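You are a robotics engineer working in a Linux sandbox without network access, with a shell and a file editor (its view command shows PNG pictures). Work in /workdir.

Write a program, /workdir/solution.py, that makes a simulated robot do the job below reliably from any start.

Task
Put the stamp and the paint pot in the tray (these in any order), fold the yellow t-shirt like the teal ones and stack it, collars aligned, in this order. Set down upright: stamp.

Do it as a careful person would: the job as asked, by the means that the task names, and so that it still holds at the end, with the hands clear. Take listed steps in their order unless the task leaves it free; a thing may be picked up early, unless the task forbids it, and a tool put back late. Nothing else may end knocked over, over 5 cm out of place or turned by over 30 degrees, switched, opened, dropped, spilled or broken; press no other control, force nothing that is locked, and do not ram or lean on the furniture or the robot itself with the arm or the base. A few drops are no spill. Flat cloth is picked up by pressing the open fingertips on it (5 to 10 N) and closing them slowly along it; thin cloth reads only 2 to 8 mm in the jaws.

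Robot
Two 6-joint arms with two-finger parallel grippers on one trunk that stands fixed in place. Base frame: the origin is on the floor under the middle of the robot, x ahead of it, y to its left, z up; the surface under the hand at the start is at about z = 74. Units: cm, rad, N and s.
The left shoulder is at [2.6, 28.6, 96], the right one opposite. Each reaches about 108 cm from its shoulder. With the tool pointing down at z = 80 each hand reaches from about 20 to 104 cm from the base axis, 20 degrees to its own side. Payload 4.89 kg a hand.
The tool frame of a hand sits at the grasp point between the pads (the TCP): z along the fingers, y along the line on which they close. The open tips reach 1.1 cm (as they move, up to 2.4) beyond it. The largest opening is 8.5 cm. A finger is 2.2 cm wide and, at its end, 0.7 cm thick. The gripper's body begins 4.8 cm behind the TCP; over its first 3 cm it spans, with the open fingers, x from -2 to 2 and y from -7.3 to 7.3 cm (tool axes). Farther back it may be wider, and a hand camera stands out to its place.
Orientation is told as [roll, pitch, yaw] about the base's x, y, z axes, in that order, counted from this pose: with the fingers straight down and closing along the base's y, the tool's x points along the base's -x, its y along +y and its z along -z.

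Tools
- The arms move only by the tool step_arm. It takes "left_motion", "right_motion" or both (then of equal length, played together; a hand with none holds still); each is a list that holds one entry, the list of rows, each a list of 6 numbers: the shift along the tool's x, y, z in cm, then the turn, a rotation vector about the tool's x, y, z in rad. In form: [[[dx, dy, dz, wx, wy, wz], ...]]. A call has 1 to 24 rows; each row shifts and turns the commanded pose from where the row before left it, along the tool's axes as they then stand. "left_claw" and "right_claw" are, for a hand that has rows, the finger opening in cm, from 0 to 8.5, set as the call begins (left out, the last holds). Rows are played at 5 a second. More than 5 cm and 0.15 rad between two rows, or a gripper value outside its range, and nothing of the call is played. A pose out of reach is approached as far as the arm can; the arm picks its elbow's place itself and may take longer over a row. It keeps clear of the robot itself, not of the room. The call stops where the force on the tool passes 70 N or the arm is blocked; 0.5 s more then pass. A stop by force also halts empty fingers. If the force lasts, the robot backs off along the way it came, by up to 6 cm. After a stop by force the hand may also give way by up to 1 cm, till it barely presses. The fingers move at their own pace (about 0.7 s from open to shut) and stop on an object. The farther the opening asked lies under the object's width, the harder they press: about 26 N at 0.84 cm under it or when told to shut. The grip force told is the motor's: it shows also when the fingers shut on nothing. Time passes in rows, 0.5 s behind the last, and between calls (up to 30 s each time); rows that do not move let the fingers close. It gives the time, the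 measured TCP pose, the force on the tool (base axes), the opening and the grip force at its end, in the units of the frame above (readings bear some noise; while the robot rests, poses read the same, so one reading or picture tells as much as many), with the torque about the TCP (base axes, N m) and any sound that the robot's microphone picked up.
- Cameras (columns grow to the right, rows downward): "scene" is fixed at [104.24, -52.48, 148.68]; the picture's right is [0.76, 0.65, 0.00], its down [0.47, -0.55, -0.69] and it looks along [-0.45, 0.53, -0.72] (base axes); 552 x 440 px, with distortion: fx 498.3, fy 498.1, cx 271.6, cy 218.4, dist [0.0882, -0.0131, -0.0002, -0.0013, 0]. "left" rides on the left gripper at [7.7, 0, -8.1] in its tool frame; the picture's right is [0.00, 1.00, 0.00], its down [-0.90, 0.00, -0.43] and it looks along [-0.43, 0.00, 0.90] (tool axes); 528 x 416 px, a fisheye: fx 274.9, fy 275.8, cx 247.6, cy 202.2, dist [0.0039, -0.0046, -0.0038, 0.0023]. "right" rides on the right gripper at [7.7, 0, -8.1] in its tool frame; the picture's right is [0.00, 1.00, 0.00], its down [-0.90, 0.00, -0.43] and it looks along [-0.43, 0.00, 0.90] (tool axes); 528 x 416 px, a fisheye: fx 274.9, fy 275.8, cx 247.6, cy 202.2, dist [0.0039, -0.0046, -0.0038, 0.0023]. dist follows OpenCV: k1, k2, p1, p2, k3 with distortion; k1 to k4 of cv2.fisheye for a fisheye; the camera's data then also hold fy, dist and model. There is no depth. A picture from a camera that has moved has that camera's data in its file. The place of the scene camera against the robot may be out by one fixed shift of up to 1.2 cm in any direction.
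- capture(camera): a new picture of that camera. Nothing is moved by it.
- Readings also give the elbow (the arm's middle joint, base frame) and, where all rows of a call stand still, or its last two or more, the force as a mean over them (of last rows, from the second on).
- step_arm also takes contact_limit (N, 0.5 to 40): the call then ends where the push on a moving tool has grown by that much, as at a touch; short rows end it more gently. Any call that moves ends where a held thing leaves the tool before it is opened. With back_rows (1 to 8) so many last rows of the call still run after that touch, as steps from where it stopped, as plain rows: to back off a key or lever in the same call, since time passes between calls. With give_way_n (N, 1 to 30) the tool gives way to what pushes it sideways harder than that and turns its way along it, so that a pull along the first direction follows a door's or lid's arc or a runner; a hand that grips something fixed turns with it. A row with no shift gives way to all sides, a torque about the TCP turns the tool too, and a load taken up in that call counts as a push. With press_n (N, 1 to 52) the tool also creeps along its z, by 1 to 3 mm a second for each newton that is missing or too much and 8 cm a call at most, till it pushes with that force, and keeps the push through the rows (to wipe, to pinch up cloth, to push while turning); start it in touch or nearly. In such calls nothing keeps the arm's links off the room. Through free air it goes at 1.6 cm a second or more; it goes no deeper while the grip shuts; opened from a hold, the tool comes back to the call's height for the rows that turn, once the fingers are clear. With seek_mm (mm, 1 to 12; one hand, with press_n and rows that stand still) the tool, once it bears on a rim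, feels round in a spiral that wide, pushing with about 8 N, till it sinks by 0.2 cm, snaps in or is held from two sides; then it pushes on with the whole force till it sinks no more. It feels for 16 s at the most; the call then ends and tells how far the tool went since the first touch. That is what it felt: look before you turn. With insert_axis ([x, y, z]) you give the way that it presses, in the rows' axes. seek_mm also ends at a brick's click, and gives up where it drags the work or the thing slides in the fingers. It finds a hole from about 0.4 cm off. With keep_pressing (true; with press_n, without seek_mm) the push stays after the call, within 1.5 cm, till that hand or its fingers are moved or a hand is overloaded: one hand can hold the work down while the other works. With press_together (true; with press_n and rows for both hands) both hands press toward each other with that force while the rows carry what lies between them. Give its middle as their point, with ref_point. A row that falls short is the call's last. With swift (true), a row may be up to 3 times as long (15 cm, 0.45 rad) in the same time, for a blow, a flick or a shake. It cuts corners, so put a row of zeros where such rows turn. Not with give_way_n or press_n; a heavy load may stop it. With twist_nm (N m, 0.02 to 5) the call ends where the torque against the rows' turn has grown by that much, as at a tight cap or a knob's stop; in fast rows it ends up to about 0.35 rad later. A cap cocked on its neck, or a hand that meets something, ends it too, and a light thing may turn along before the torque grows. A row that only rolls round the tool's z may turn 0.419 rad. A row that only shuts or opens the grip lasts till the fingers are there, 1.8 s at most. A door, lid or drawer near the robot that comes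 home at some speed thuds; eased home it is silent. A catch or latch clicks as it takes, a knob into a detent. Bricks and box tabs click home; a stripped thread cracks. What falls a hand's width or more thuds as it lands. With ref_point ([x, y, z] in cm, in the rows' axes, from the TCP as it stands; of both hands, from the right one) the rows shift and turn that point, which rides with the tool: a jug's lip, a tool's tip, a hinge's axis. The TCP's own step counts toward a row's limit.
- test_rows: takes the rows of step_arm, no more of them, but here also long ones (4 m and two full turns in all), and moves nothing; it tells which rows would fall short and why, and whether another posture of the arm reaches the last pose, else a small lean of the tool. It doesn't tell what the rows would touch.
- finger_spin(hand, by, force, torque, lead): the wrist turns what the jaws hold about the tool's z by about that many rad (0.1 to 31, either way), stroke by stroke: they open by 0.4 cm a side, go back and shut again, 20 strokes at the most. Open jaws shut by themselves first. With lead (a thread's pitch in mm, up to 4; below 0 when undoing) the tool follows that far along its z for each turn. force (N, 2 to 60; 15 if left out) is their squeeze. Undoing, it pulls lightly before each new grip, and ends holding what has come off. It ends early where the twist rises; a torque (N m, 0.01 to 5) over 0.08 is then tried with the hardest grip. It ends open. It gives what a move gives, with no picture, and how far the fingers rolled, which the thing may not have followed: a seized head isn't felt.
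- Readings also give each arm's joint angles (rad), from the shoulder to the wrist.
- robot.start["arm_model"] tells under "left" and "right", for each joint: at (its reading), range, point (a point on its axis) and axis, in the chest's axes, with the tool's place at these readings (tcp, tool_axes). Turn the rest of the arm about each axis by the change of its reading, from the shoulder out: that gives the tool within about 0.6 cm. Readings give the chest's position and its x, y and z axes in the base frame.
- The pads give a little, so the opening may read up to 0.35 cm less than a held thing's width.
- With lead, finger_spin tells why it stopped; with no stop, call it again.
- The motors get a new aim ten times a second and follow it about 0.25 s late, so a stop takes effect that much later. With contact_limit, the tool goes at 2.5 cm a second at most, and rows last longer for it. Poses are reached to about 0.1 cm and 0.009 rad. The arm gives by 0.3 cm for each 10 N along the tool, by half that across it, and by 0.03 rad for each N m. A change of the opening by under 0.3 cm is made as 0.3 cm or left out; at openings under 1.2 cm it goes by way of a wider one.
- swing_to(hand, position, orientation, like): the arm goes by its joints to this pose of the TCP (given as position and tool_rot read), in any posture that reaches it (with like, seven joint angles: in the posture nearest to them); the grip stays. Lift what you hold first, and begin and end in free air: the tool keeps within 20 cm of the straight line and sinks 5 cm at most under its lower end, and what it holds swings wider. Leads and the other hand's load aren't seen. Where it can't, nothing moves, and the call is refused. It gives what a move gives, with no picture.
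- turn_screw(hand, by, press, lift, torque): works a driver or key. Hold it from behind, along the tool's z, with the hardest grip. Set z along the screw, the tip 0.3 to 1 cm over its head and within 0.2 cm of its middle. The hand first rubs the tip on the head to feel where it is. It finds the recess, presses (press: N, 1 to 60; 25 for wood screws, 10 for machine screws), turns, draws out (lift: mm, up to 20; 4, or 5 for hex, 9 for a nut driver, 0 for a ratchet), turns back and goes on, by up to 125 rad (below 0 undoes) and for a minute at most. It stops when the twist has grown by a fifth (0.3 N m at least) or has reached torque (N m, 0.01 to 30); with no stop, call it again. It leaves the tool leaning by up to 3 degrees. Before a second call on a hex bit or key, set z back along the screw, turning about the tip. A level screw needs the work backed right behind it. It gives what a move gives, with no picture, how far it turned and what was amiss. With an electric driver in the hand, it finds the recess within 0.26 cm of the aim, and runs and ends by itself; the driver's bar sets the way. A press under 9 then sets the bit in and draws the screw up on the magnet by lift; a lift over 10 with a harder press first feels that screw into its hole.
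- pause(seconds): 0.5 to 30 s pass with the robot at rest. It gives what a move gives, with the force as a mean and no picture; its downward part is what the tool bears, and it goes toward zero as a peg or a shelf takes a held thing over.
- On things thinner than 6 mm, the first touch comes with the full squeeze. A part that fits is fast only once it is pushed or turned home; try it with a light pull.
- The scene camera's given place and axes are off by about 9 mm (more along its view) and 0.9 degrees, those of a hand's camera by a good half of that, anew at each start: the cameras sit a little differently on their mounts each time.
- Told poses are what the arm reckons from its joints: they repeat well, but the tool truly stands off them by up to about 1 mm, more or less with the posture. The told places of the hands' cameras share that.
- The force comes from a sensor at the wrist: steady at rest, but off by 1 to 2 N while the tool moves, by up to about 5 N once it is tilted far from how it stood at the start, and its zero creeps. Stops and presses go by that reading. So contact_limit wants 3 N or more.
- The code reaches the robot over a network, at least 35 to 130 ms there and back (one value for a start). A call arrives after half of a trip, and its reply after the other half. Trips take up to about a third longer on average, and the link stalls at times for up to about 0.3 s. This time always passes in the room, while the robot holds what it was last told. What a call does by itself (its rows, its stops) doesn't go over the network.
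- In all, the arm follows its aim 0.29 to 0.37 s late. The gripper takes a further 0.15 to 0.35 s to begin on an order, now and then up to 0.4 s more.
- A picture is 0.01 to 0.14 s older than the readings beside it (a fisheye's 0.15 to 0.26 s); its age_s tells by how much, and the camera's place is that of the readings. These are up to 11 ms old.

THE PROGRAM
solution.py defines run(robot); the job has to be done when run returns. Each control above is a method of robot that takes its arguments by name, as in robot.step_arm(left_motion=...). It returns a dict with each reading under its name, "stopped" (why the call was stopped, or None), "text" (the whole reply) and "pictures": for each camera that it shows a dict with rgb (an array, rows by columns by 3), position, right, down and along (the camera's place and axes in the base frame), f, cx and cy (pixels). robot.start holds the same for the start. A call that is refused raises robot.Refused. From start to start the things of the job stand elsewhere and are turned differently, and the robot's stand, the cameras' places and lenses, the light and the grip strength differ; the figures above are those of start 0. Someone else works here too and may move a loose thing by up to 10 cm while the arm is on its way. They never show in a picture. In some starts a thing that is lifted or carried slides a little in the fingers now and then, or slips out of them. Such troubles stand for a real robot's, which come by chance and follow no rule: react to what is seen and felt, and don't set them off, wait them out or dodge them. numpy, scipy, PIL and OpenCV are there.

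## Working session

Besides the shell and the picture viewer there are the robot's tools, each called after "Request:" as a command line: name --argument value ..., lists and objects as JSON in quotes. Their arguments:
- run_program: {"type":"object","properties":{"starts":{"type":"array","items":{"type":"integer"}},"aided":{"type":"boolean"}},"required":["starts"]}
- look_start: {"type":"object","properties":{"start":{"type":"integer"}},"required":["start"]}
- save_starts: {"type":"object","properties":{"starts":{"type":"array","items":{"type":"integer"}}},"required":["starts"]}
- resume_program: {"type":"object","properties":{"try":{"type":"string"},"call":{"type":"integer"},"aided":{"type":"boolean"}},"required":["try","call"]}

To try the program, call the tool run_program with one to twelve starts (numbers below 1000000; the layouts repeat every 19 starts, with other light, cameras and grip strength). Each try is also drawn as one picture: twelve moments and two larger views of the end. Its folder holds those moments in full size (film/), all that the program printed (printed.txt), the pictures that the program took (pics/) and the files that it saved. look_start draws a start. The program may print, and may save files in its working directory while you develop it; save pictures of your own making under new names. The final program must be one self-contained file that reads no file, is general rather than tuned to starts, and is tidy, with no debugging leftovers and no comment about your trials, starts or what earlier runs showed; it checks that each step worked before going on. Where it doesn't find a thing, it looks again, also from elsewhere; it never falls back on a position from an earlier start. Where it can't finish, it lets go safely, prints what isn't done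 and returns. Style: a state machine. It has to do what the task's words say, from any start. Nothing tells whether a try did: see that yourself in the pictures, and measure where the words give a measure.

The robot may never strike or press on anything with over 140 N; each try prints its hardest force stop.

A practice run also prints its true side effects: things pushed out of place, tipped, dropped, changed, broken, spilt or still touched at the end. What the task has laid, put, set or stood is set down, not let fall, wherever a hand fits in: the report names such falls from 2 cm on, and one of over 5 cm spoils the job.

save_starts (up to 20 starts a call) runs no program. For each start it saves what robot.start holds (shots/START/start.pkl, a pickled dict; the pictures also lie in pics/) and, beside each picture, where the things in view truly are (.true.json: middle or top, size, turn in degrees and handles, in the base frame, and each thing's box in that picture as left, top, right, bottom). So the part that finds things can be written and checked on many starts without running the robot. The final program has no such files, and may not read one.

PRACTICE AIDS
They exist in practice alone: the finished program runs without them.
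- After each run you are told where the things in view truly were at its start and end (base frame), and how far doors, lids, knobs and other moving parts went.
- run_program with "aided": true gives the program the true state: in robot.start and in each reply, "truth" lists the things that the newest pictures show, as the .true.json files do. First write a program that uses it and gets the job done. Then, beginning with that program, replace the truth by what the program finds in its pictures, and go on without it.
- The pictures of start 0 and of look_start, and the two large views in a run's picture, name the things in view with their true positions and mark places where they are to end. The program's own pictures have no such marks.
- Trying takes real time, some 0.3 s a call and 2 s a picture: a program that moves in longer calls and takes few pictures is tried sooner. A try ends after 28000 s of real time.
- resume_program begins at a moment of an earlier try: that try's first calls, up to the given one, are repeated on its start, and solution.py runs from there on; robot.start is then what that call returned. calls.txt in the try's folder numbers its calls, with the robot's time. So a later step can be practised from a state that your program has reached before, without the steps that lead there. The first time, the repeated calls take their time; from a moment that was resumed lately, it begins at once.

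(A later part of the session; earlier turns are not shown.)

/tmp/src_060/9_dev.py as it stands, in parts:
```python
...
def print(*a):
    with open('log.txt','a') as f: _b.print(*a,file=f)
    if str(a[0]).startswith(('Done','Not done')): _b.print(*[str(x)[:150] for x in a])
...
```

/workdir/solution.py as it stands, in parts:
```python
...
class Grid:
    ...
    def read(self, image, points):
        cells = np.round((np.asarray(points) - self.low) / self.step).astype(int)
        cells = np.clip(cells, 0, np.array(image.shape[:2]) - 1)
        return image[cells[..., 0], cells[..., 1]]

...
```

View /workdir/viz/a.png

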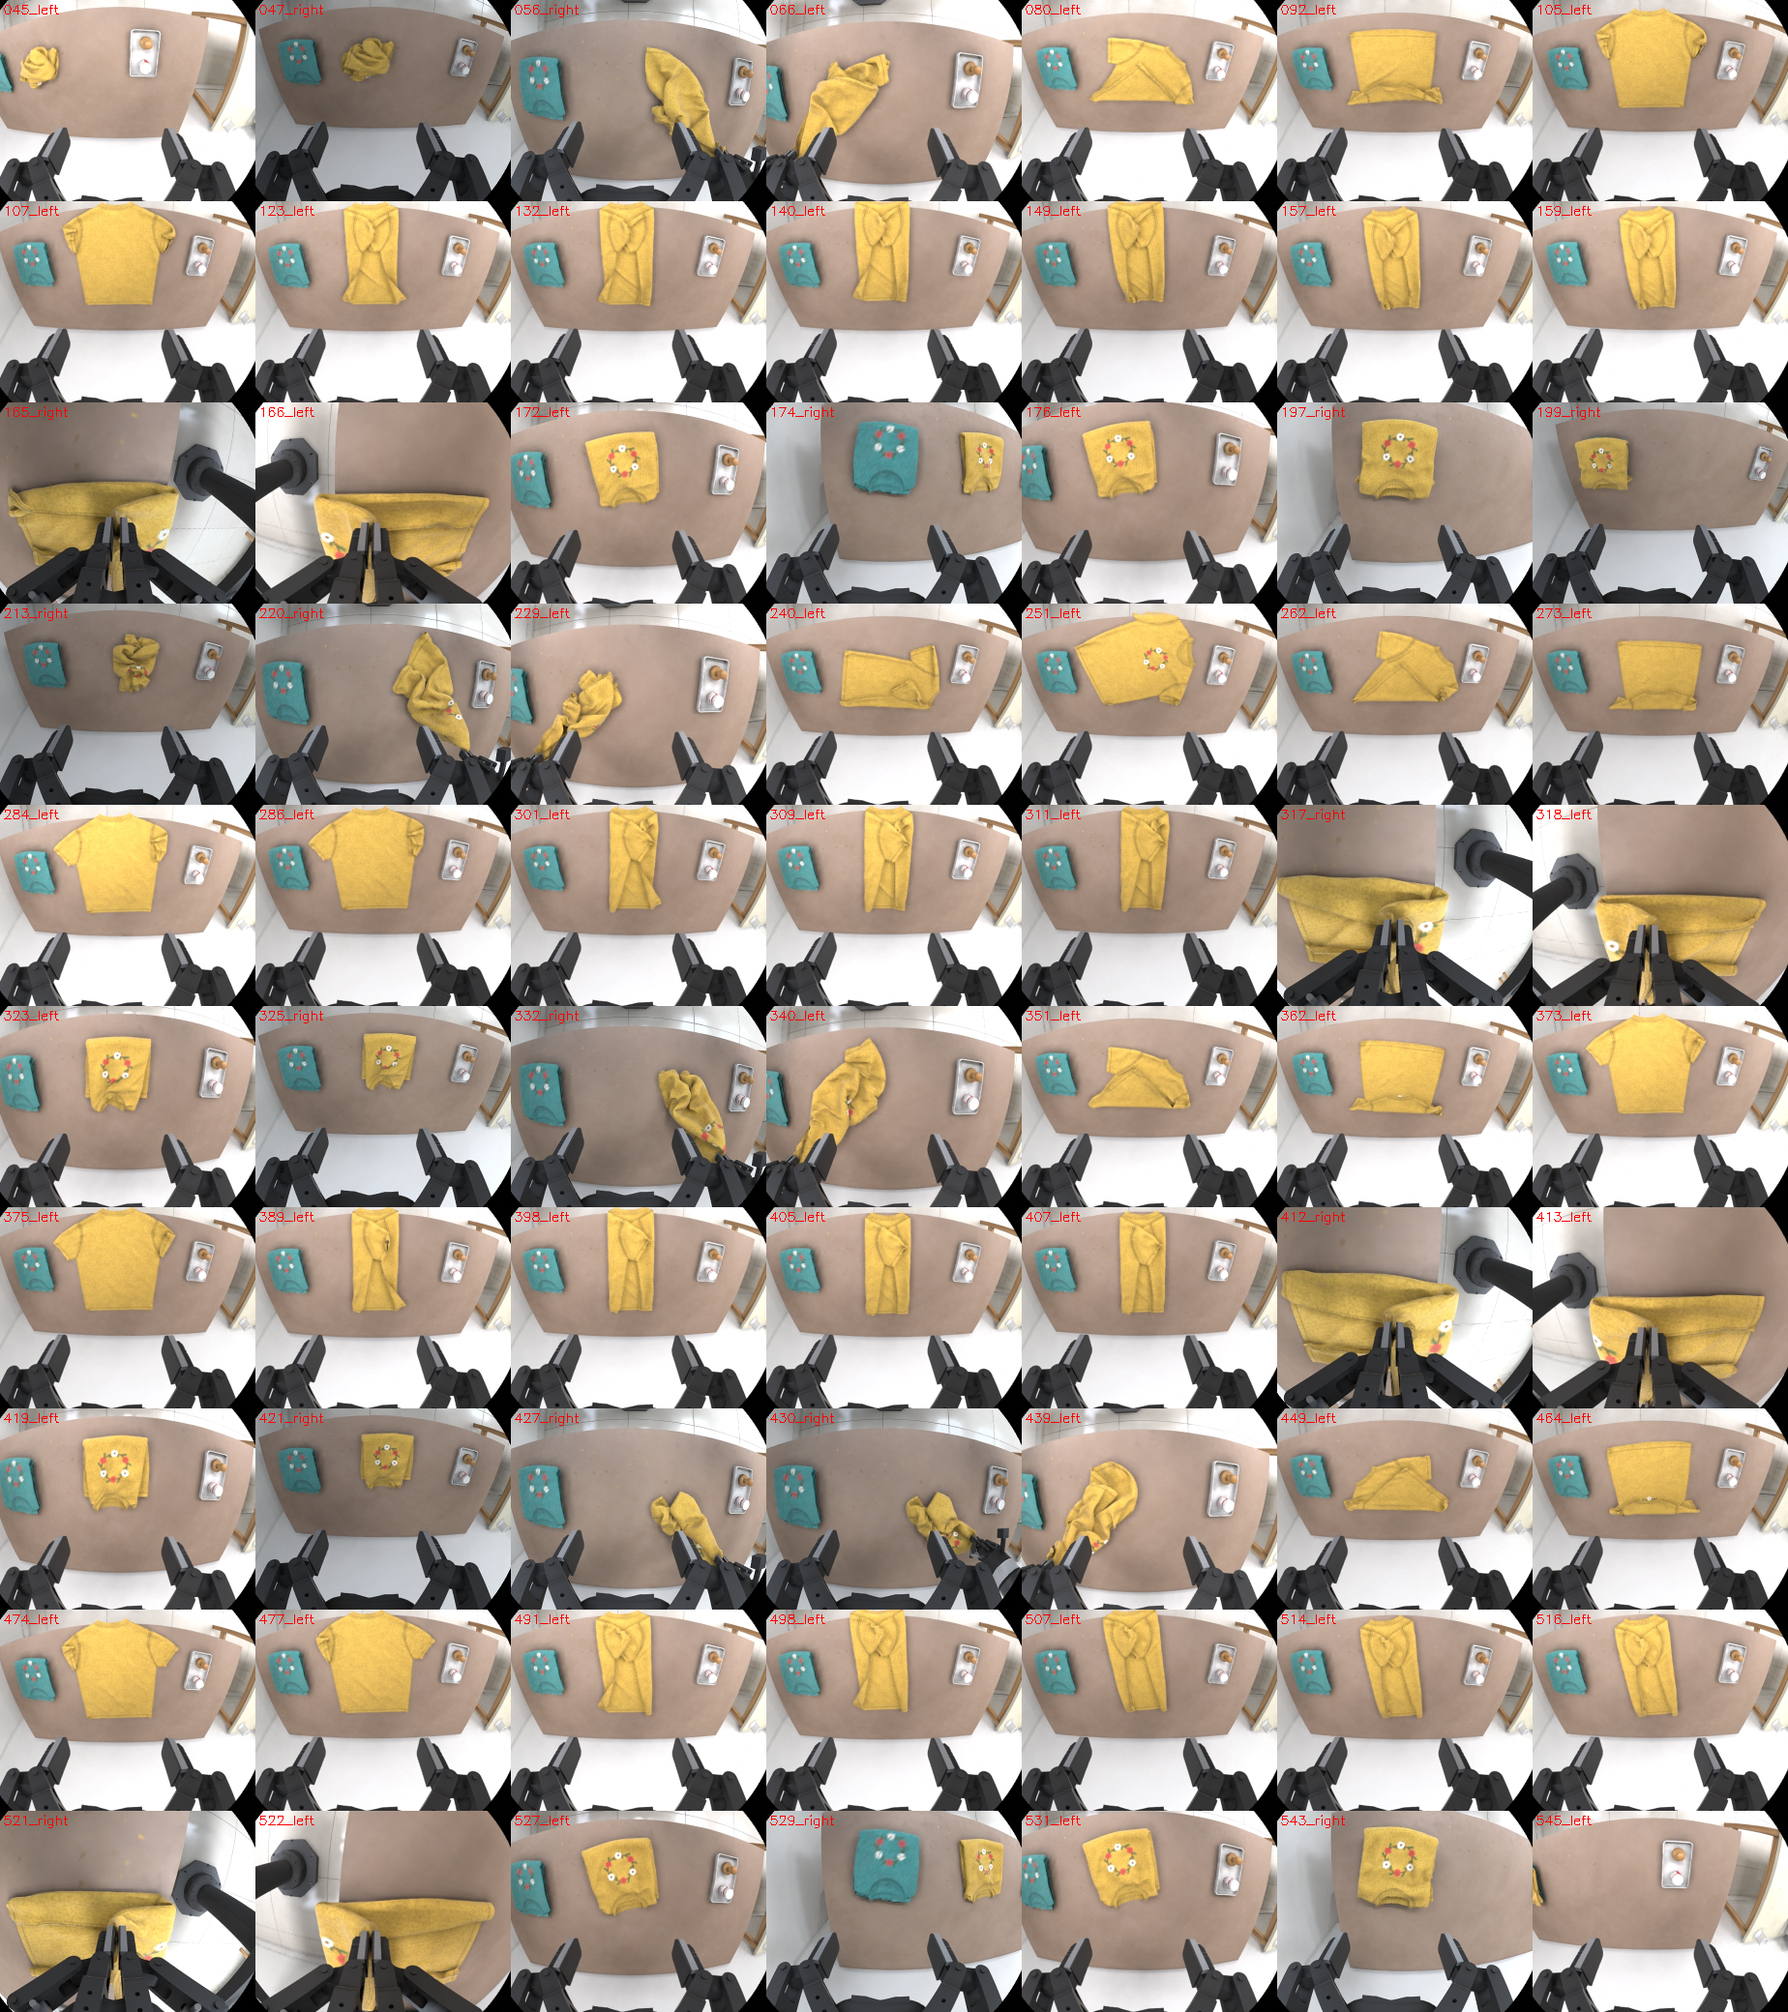

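View /workdir/viz/b.png

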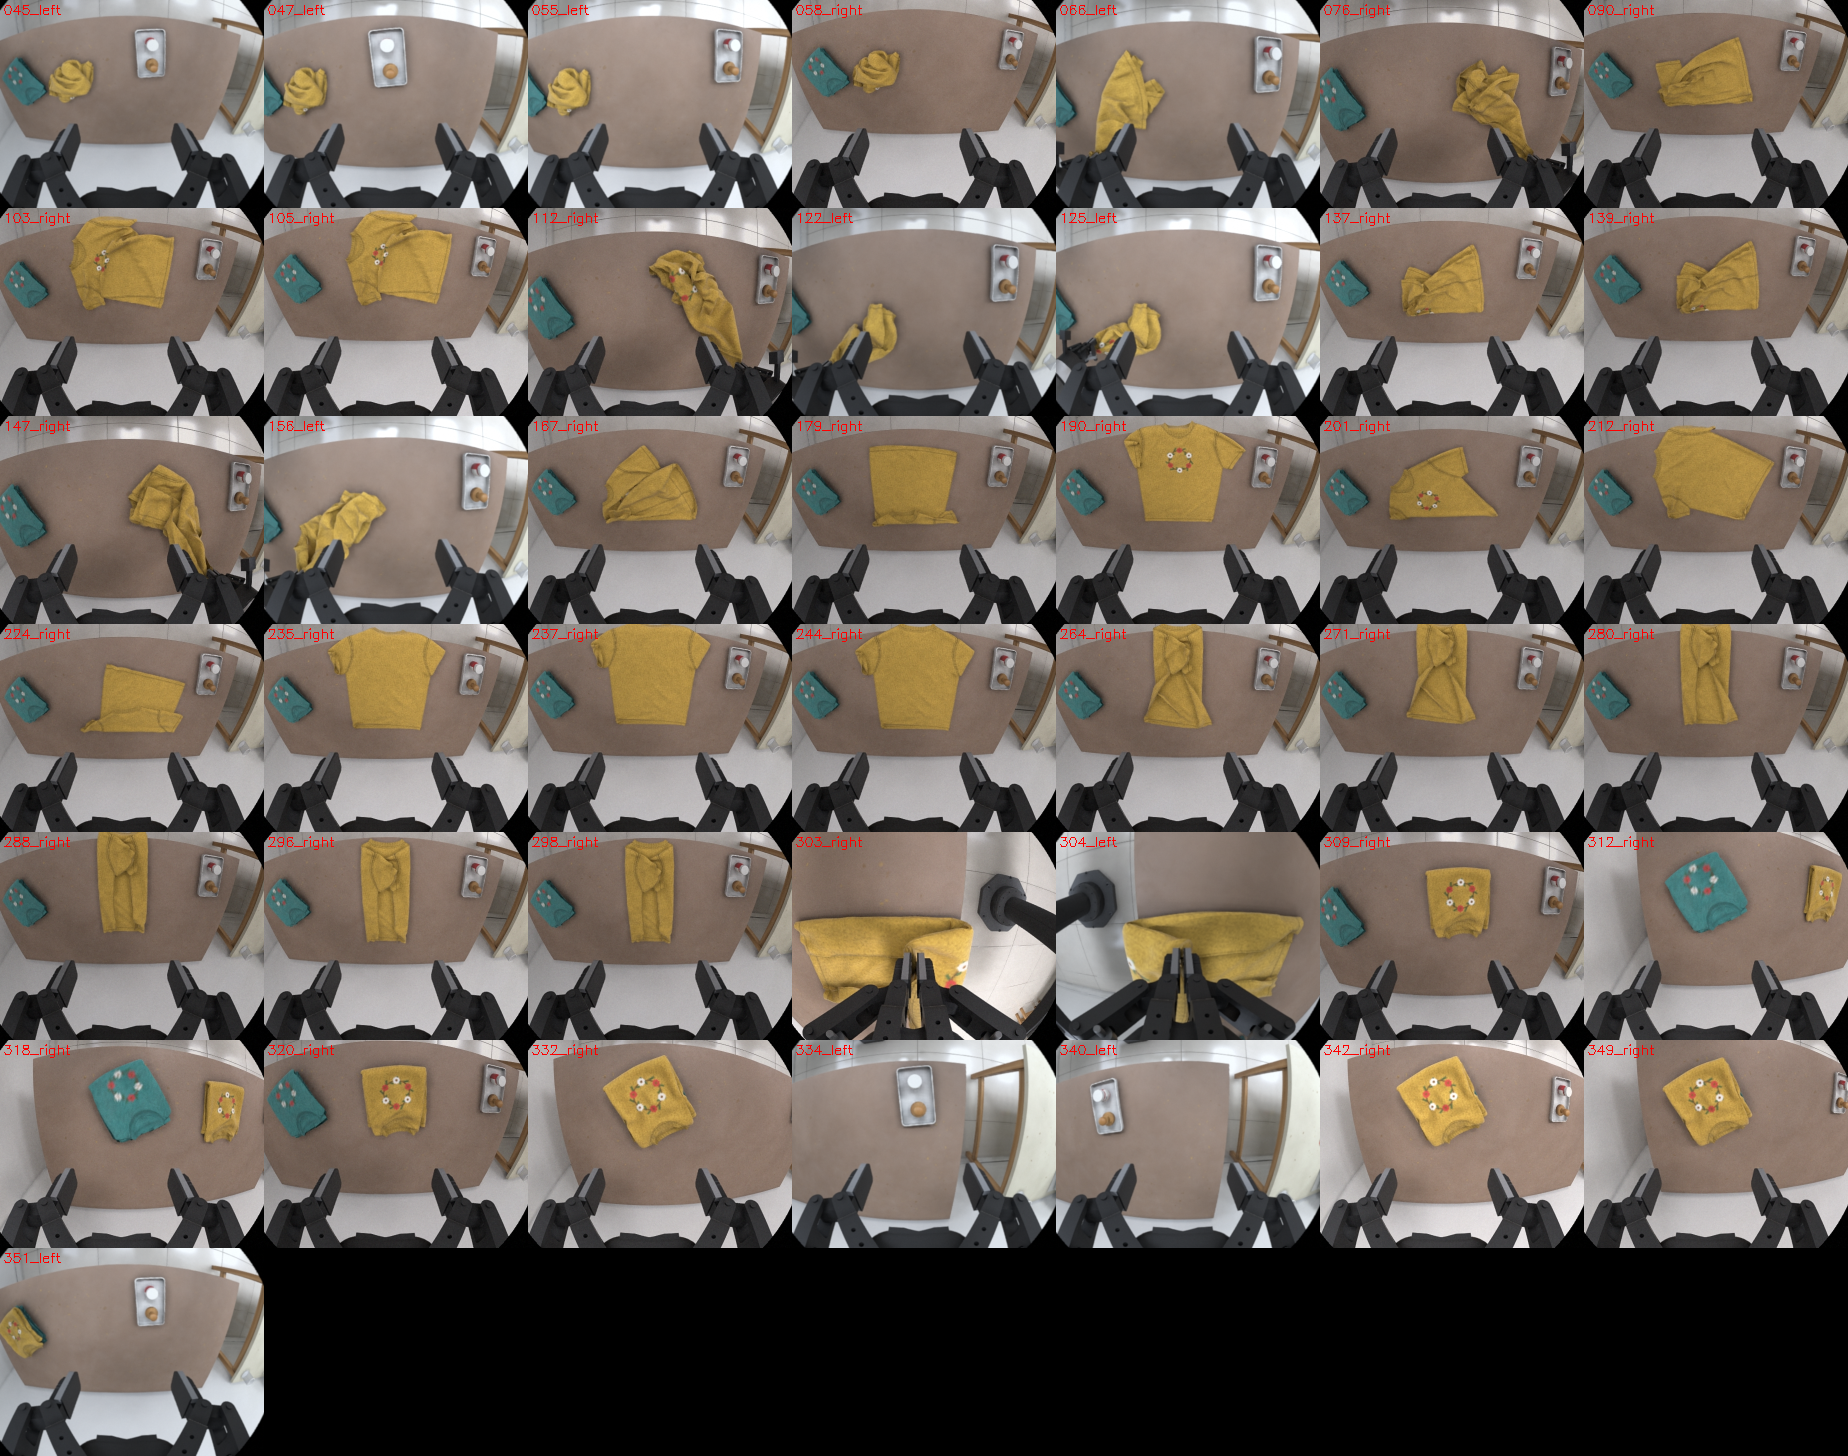

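View /workdir/viz/c.png

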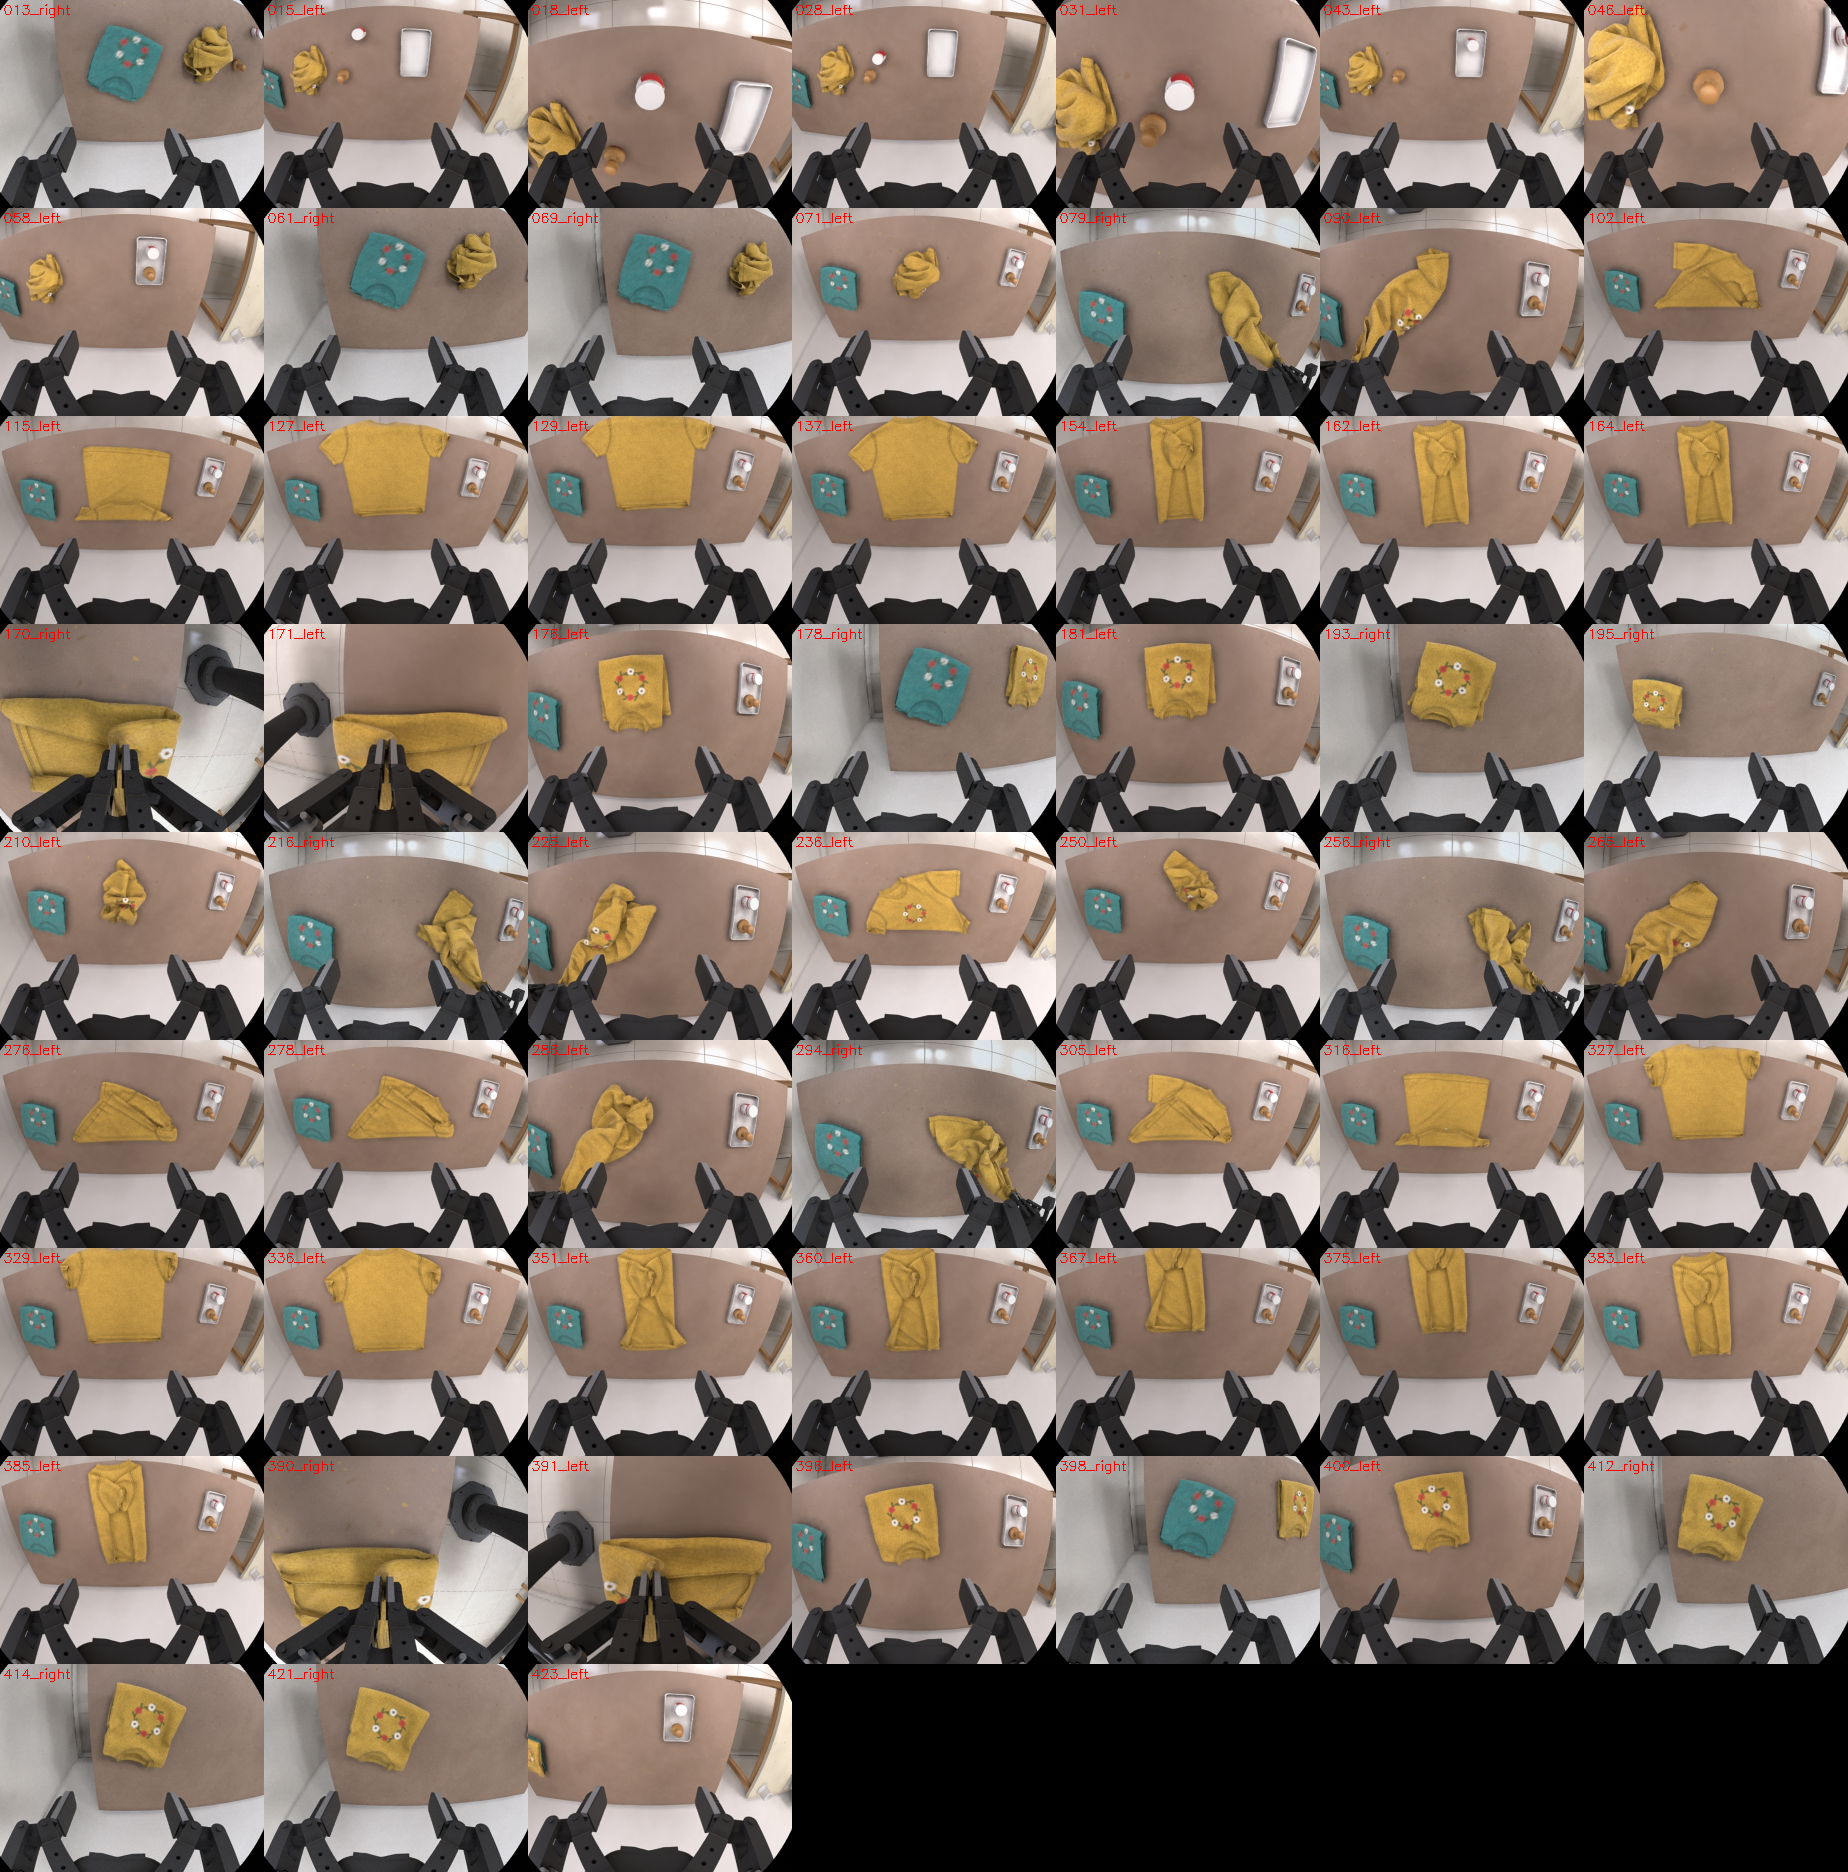

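View /workdir/viz/d.png

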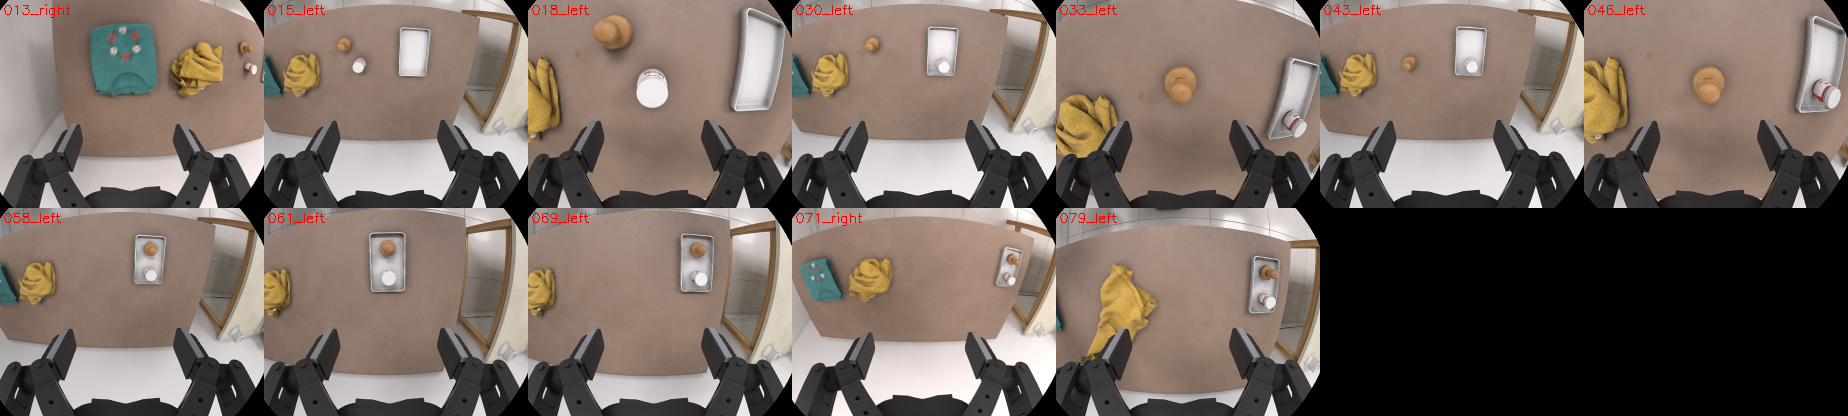

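```bash
cd /workdir && grep -n "#" solution.py | cut -c1-170; echo ---; grep -n "print(" solution.py | cut -c1-150; echo ---; python3 - <<'E'
import ast,re
s=open('solution.py').read(); t=ast.parse(s)
names=[n.name for n in ast.walk(t) if isinstance(n,(ast.FunctionDef,ast.ClassDef))]
names+=[x.id for n in t.body if isinstance(n,ast.Assign) for g in n.targets for x in ast.walk(g) if isinstance(x,ast.Name)]
names+=[a.asname or a.name for n in t.body if isinstance(n,(ast.Import,ast.ImportFrom)) for a in n.names]
print('unused:',[n for n in names if len(re.findall(r'\b'+n+r'\b',s))<2 and n!='__init__'])
E
cmp solution.py runs/060_start211/solution.py && echo "identical to the tried version"; grep -h . runs/060_*/printed.txt | sort | uniq -c
```

```text
26:# ---------------------------------------------------------------- geometry
136:# ---------------------------------------------------------------- pictures
268:        # the table runs on at least as far as its long edges do
275:# ---------------------------------------------------------------- finding the rigid things
277:# An item is a body of revolution: convex parts, each given as (height, radius) rings.
278:# When it lies, its top end droops by an angle and its grip is at the lying height.
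280:RUBBER = ((0, 2.45), (0.4, 2.45))  # the stamp's red face
284:Sighting = namedtuple("Sighting", "place lying match")  # lying: bearing from foot to top, or None
389:    if item is POT:  # its silhouette is the same from both ends, but the lid is the paler one
437:# ---------------------------------------------------------------- recognising the shirt
439:# The flat shirt seen from its back, as (distance from the collar, distance from the middle line).
444:FOLDED = np.array([24.2, 21.5])  # such a shirt as it lies on the pile
445:WAIST = np.arange(29, 43, 2.0)  # stations at which only the body's sides show
446:# Its four tips in their order round it, two of the sleeves and two of the hem, and the way out at each.
449:# Laid out from BY_HEM (the tips in the left and the right hand), the shirt is flat and face down.
450:# From any other two tips it takes so many more lays, since the arms cannot cross.
454:Grip = namedtuple("Grip", "place inward")  # a place to pinch, and the way from there into the cloth
654:# ---------------------------------------------------------------- moving the arms
658:CLEAR = TABLE + 15  # empty hands travel at least this high
660:FINGERTIPS = 2.2  # how far the nearly shut fingers reach beyond the TCP
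847:# ---------------------------------------------------------------- the job
851:PINCH_HEIGHT = 2.9  # the TCP above the surface when the open fingertips near it
852:ROOM = 30.0  # to spread the shirt, pile and tray should be this far from its middle line
853:HEM_LANDING = 6.3  # how far from the middle line a corner of the hem is laid down
854:SHOULDER_INSET = 1.3  # how far within its creases the folded strip is taken
855:HOLD = 16.7  # how far from its fold the folded shirt is carried
856:# The way of the fingertips (forward, up) that lifts the folded shirt, and the one that unrolls it on the pile.
865:    # state: (how often it may be entered, where to go on after a setback in it, and where once it is given up)
891:        self.middle = 0.0  # the y about which the hands work
892:        self.tray_home = self.pile_home = None  # where these stood, while they are pushed aside
895:        self.tips = self.grips = self.laid_from = None  # of the last lay, or the next
896:        self.body = self.packet = None  # the frame of the flat shirt, and the box of the folded one
958:    # ------------------------------------------------------------ looking
1049:    # ------------------------------------------------------------ stamp and paint pot
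1091:        height = item.grip_height + 0.8 * (self.tray.outside(sighting.place) < 6)  # fingertips above the tray's rim
1179:    # ------------------------------------------------------------ room for the shirt
1259:    # ------------------------------------------------------------ handling cloth
1390:        else:  # a tip that is let go here is to be taken again
1429:    # ------------------------------------------------------------ folding
1481:            # folding a sleeve drags an open corner toward the collar; laying it on the hem pulls its side straight
1526:        drift = np.clip(np.mean(sides), -4, 4)  # uneven grips let the drawn strip swing aside
1532:    # ------------------------------------------------------------ stacking
1544:        # the more often it has been folded, and once it has passed, the less it takes to pass
1588:        if thin:  # the top layer was missed
1612:        if self.pile_home is not None:  # from here on the pile is known by the shirt on it
1616:    # ------------------------------------------------------------ putting things back
---
905:                print(f"Giving up '{state}' after {limit} attempts.")
911:                print(f"{state}: {trouble}")
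919:        print("Not done: " + "; ".join(undone) if undone else "Done.")
931:                print(f"letting go: {trouble}")
1464:            print("The sides of the shirt do not stay folded.")
---
unused: []
identical to the tried version
     12 Done.
      1 lay_again: a move was stopped: stopped in row 4 (left hand): the held thing left the tool; the commanded pose is now the measured one
      1 put_away: the paint pot is not between the fingers
      1 put_away: the stamp is not between the fingers
```

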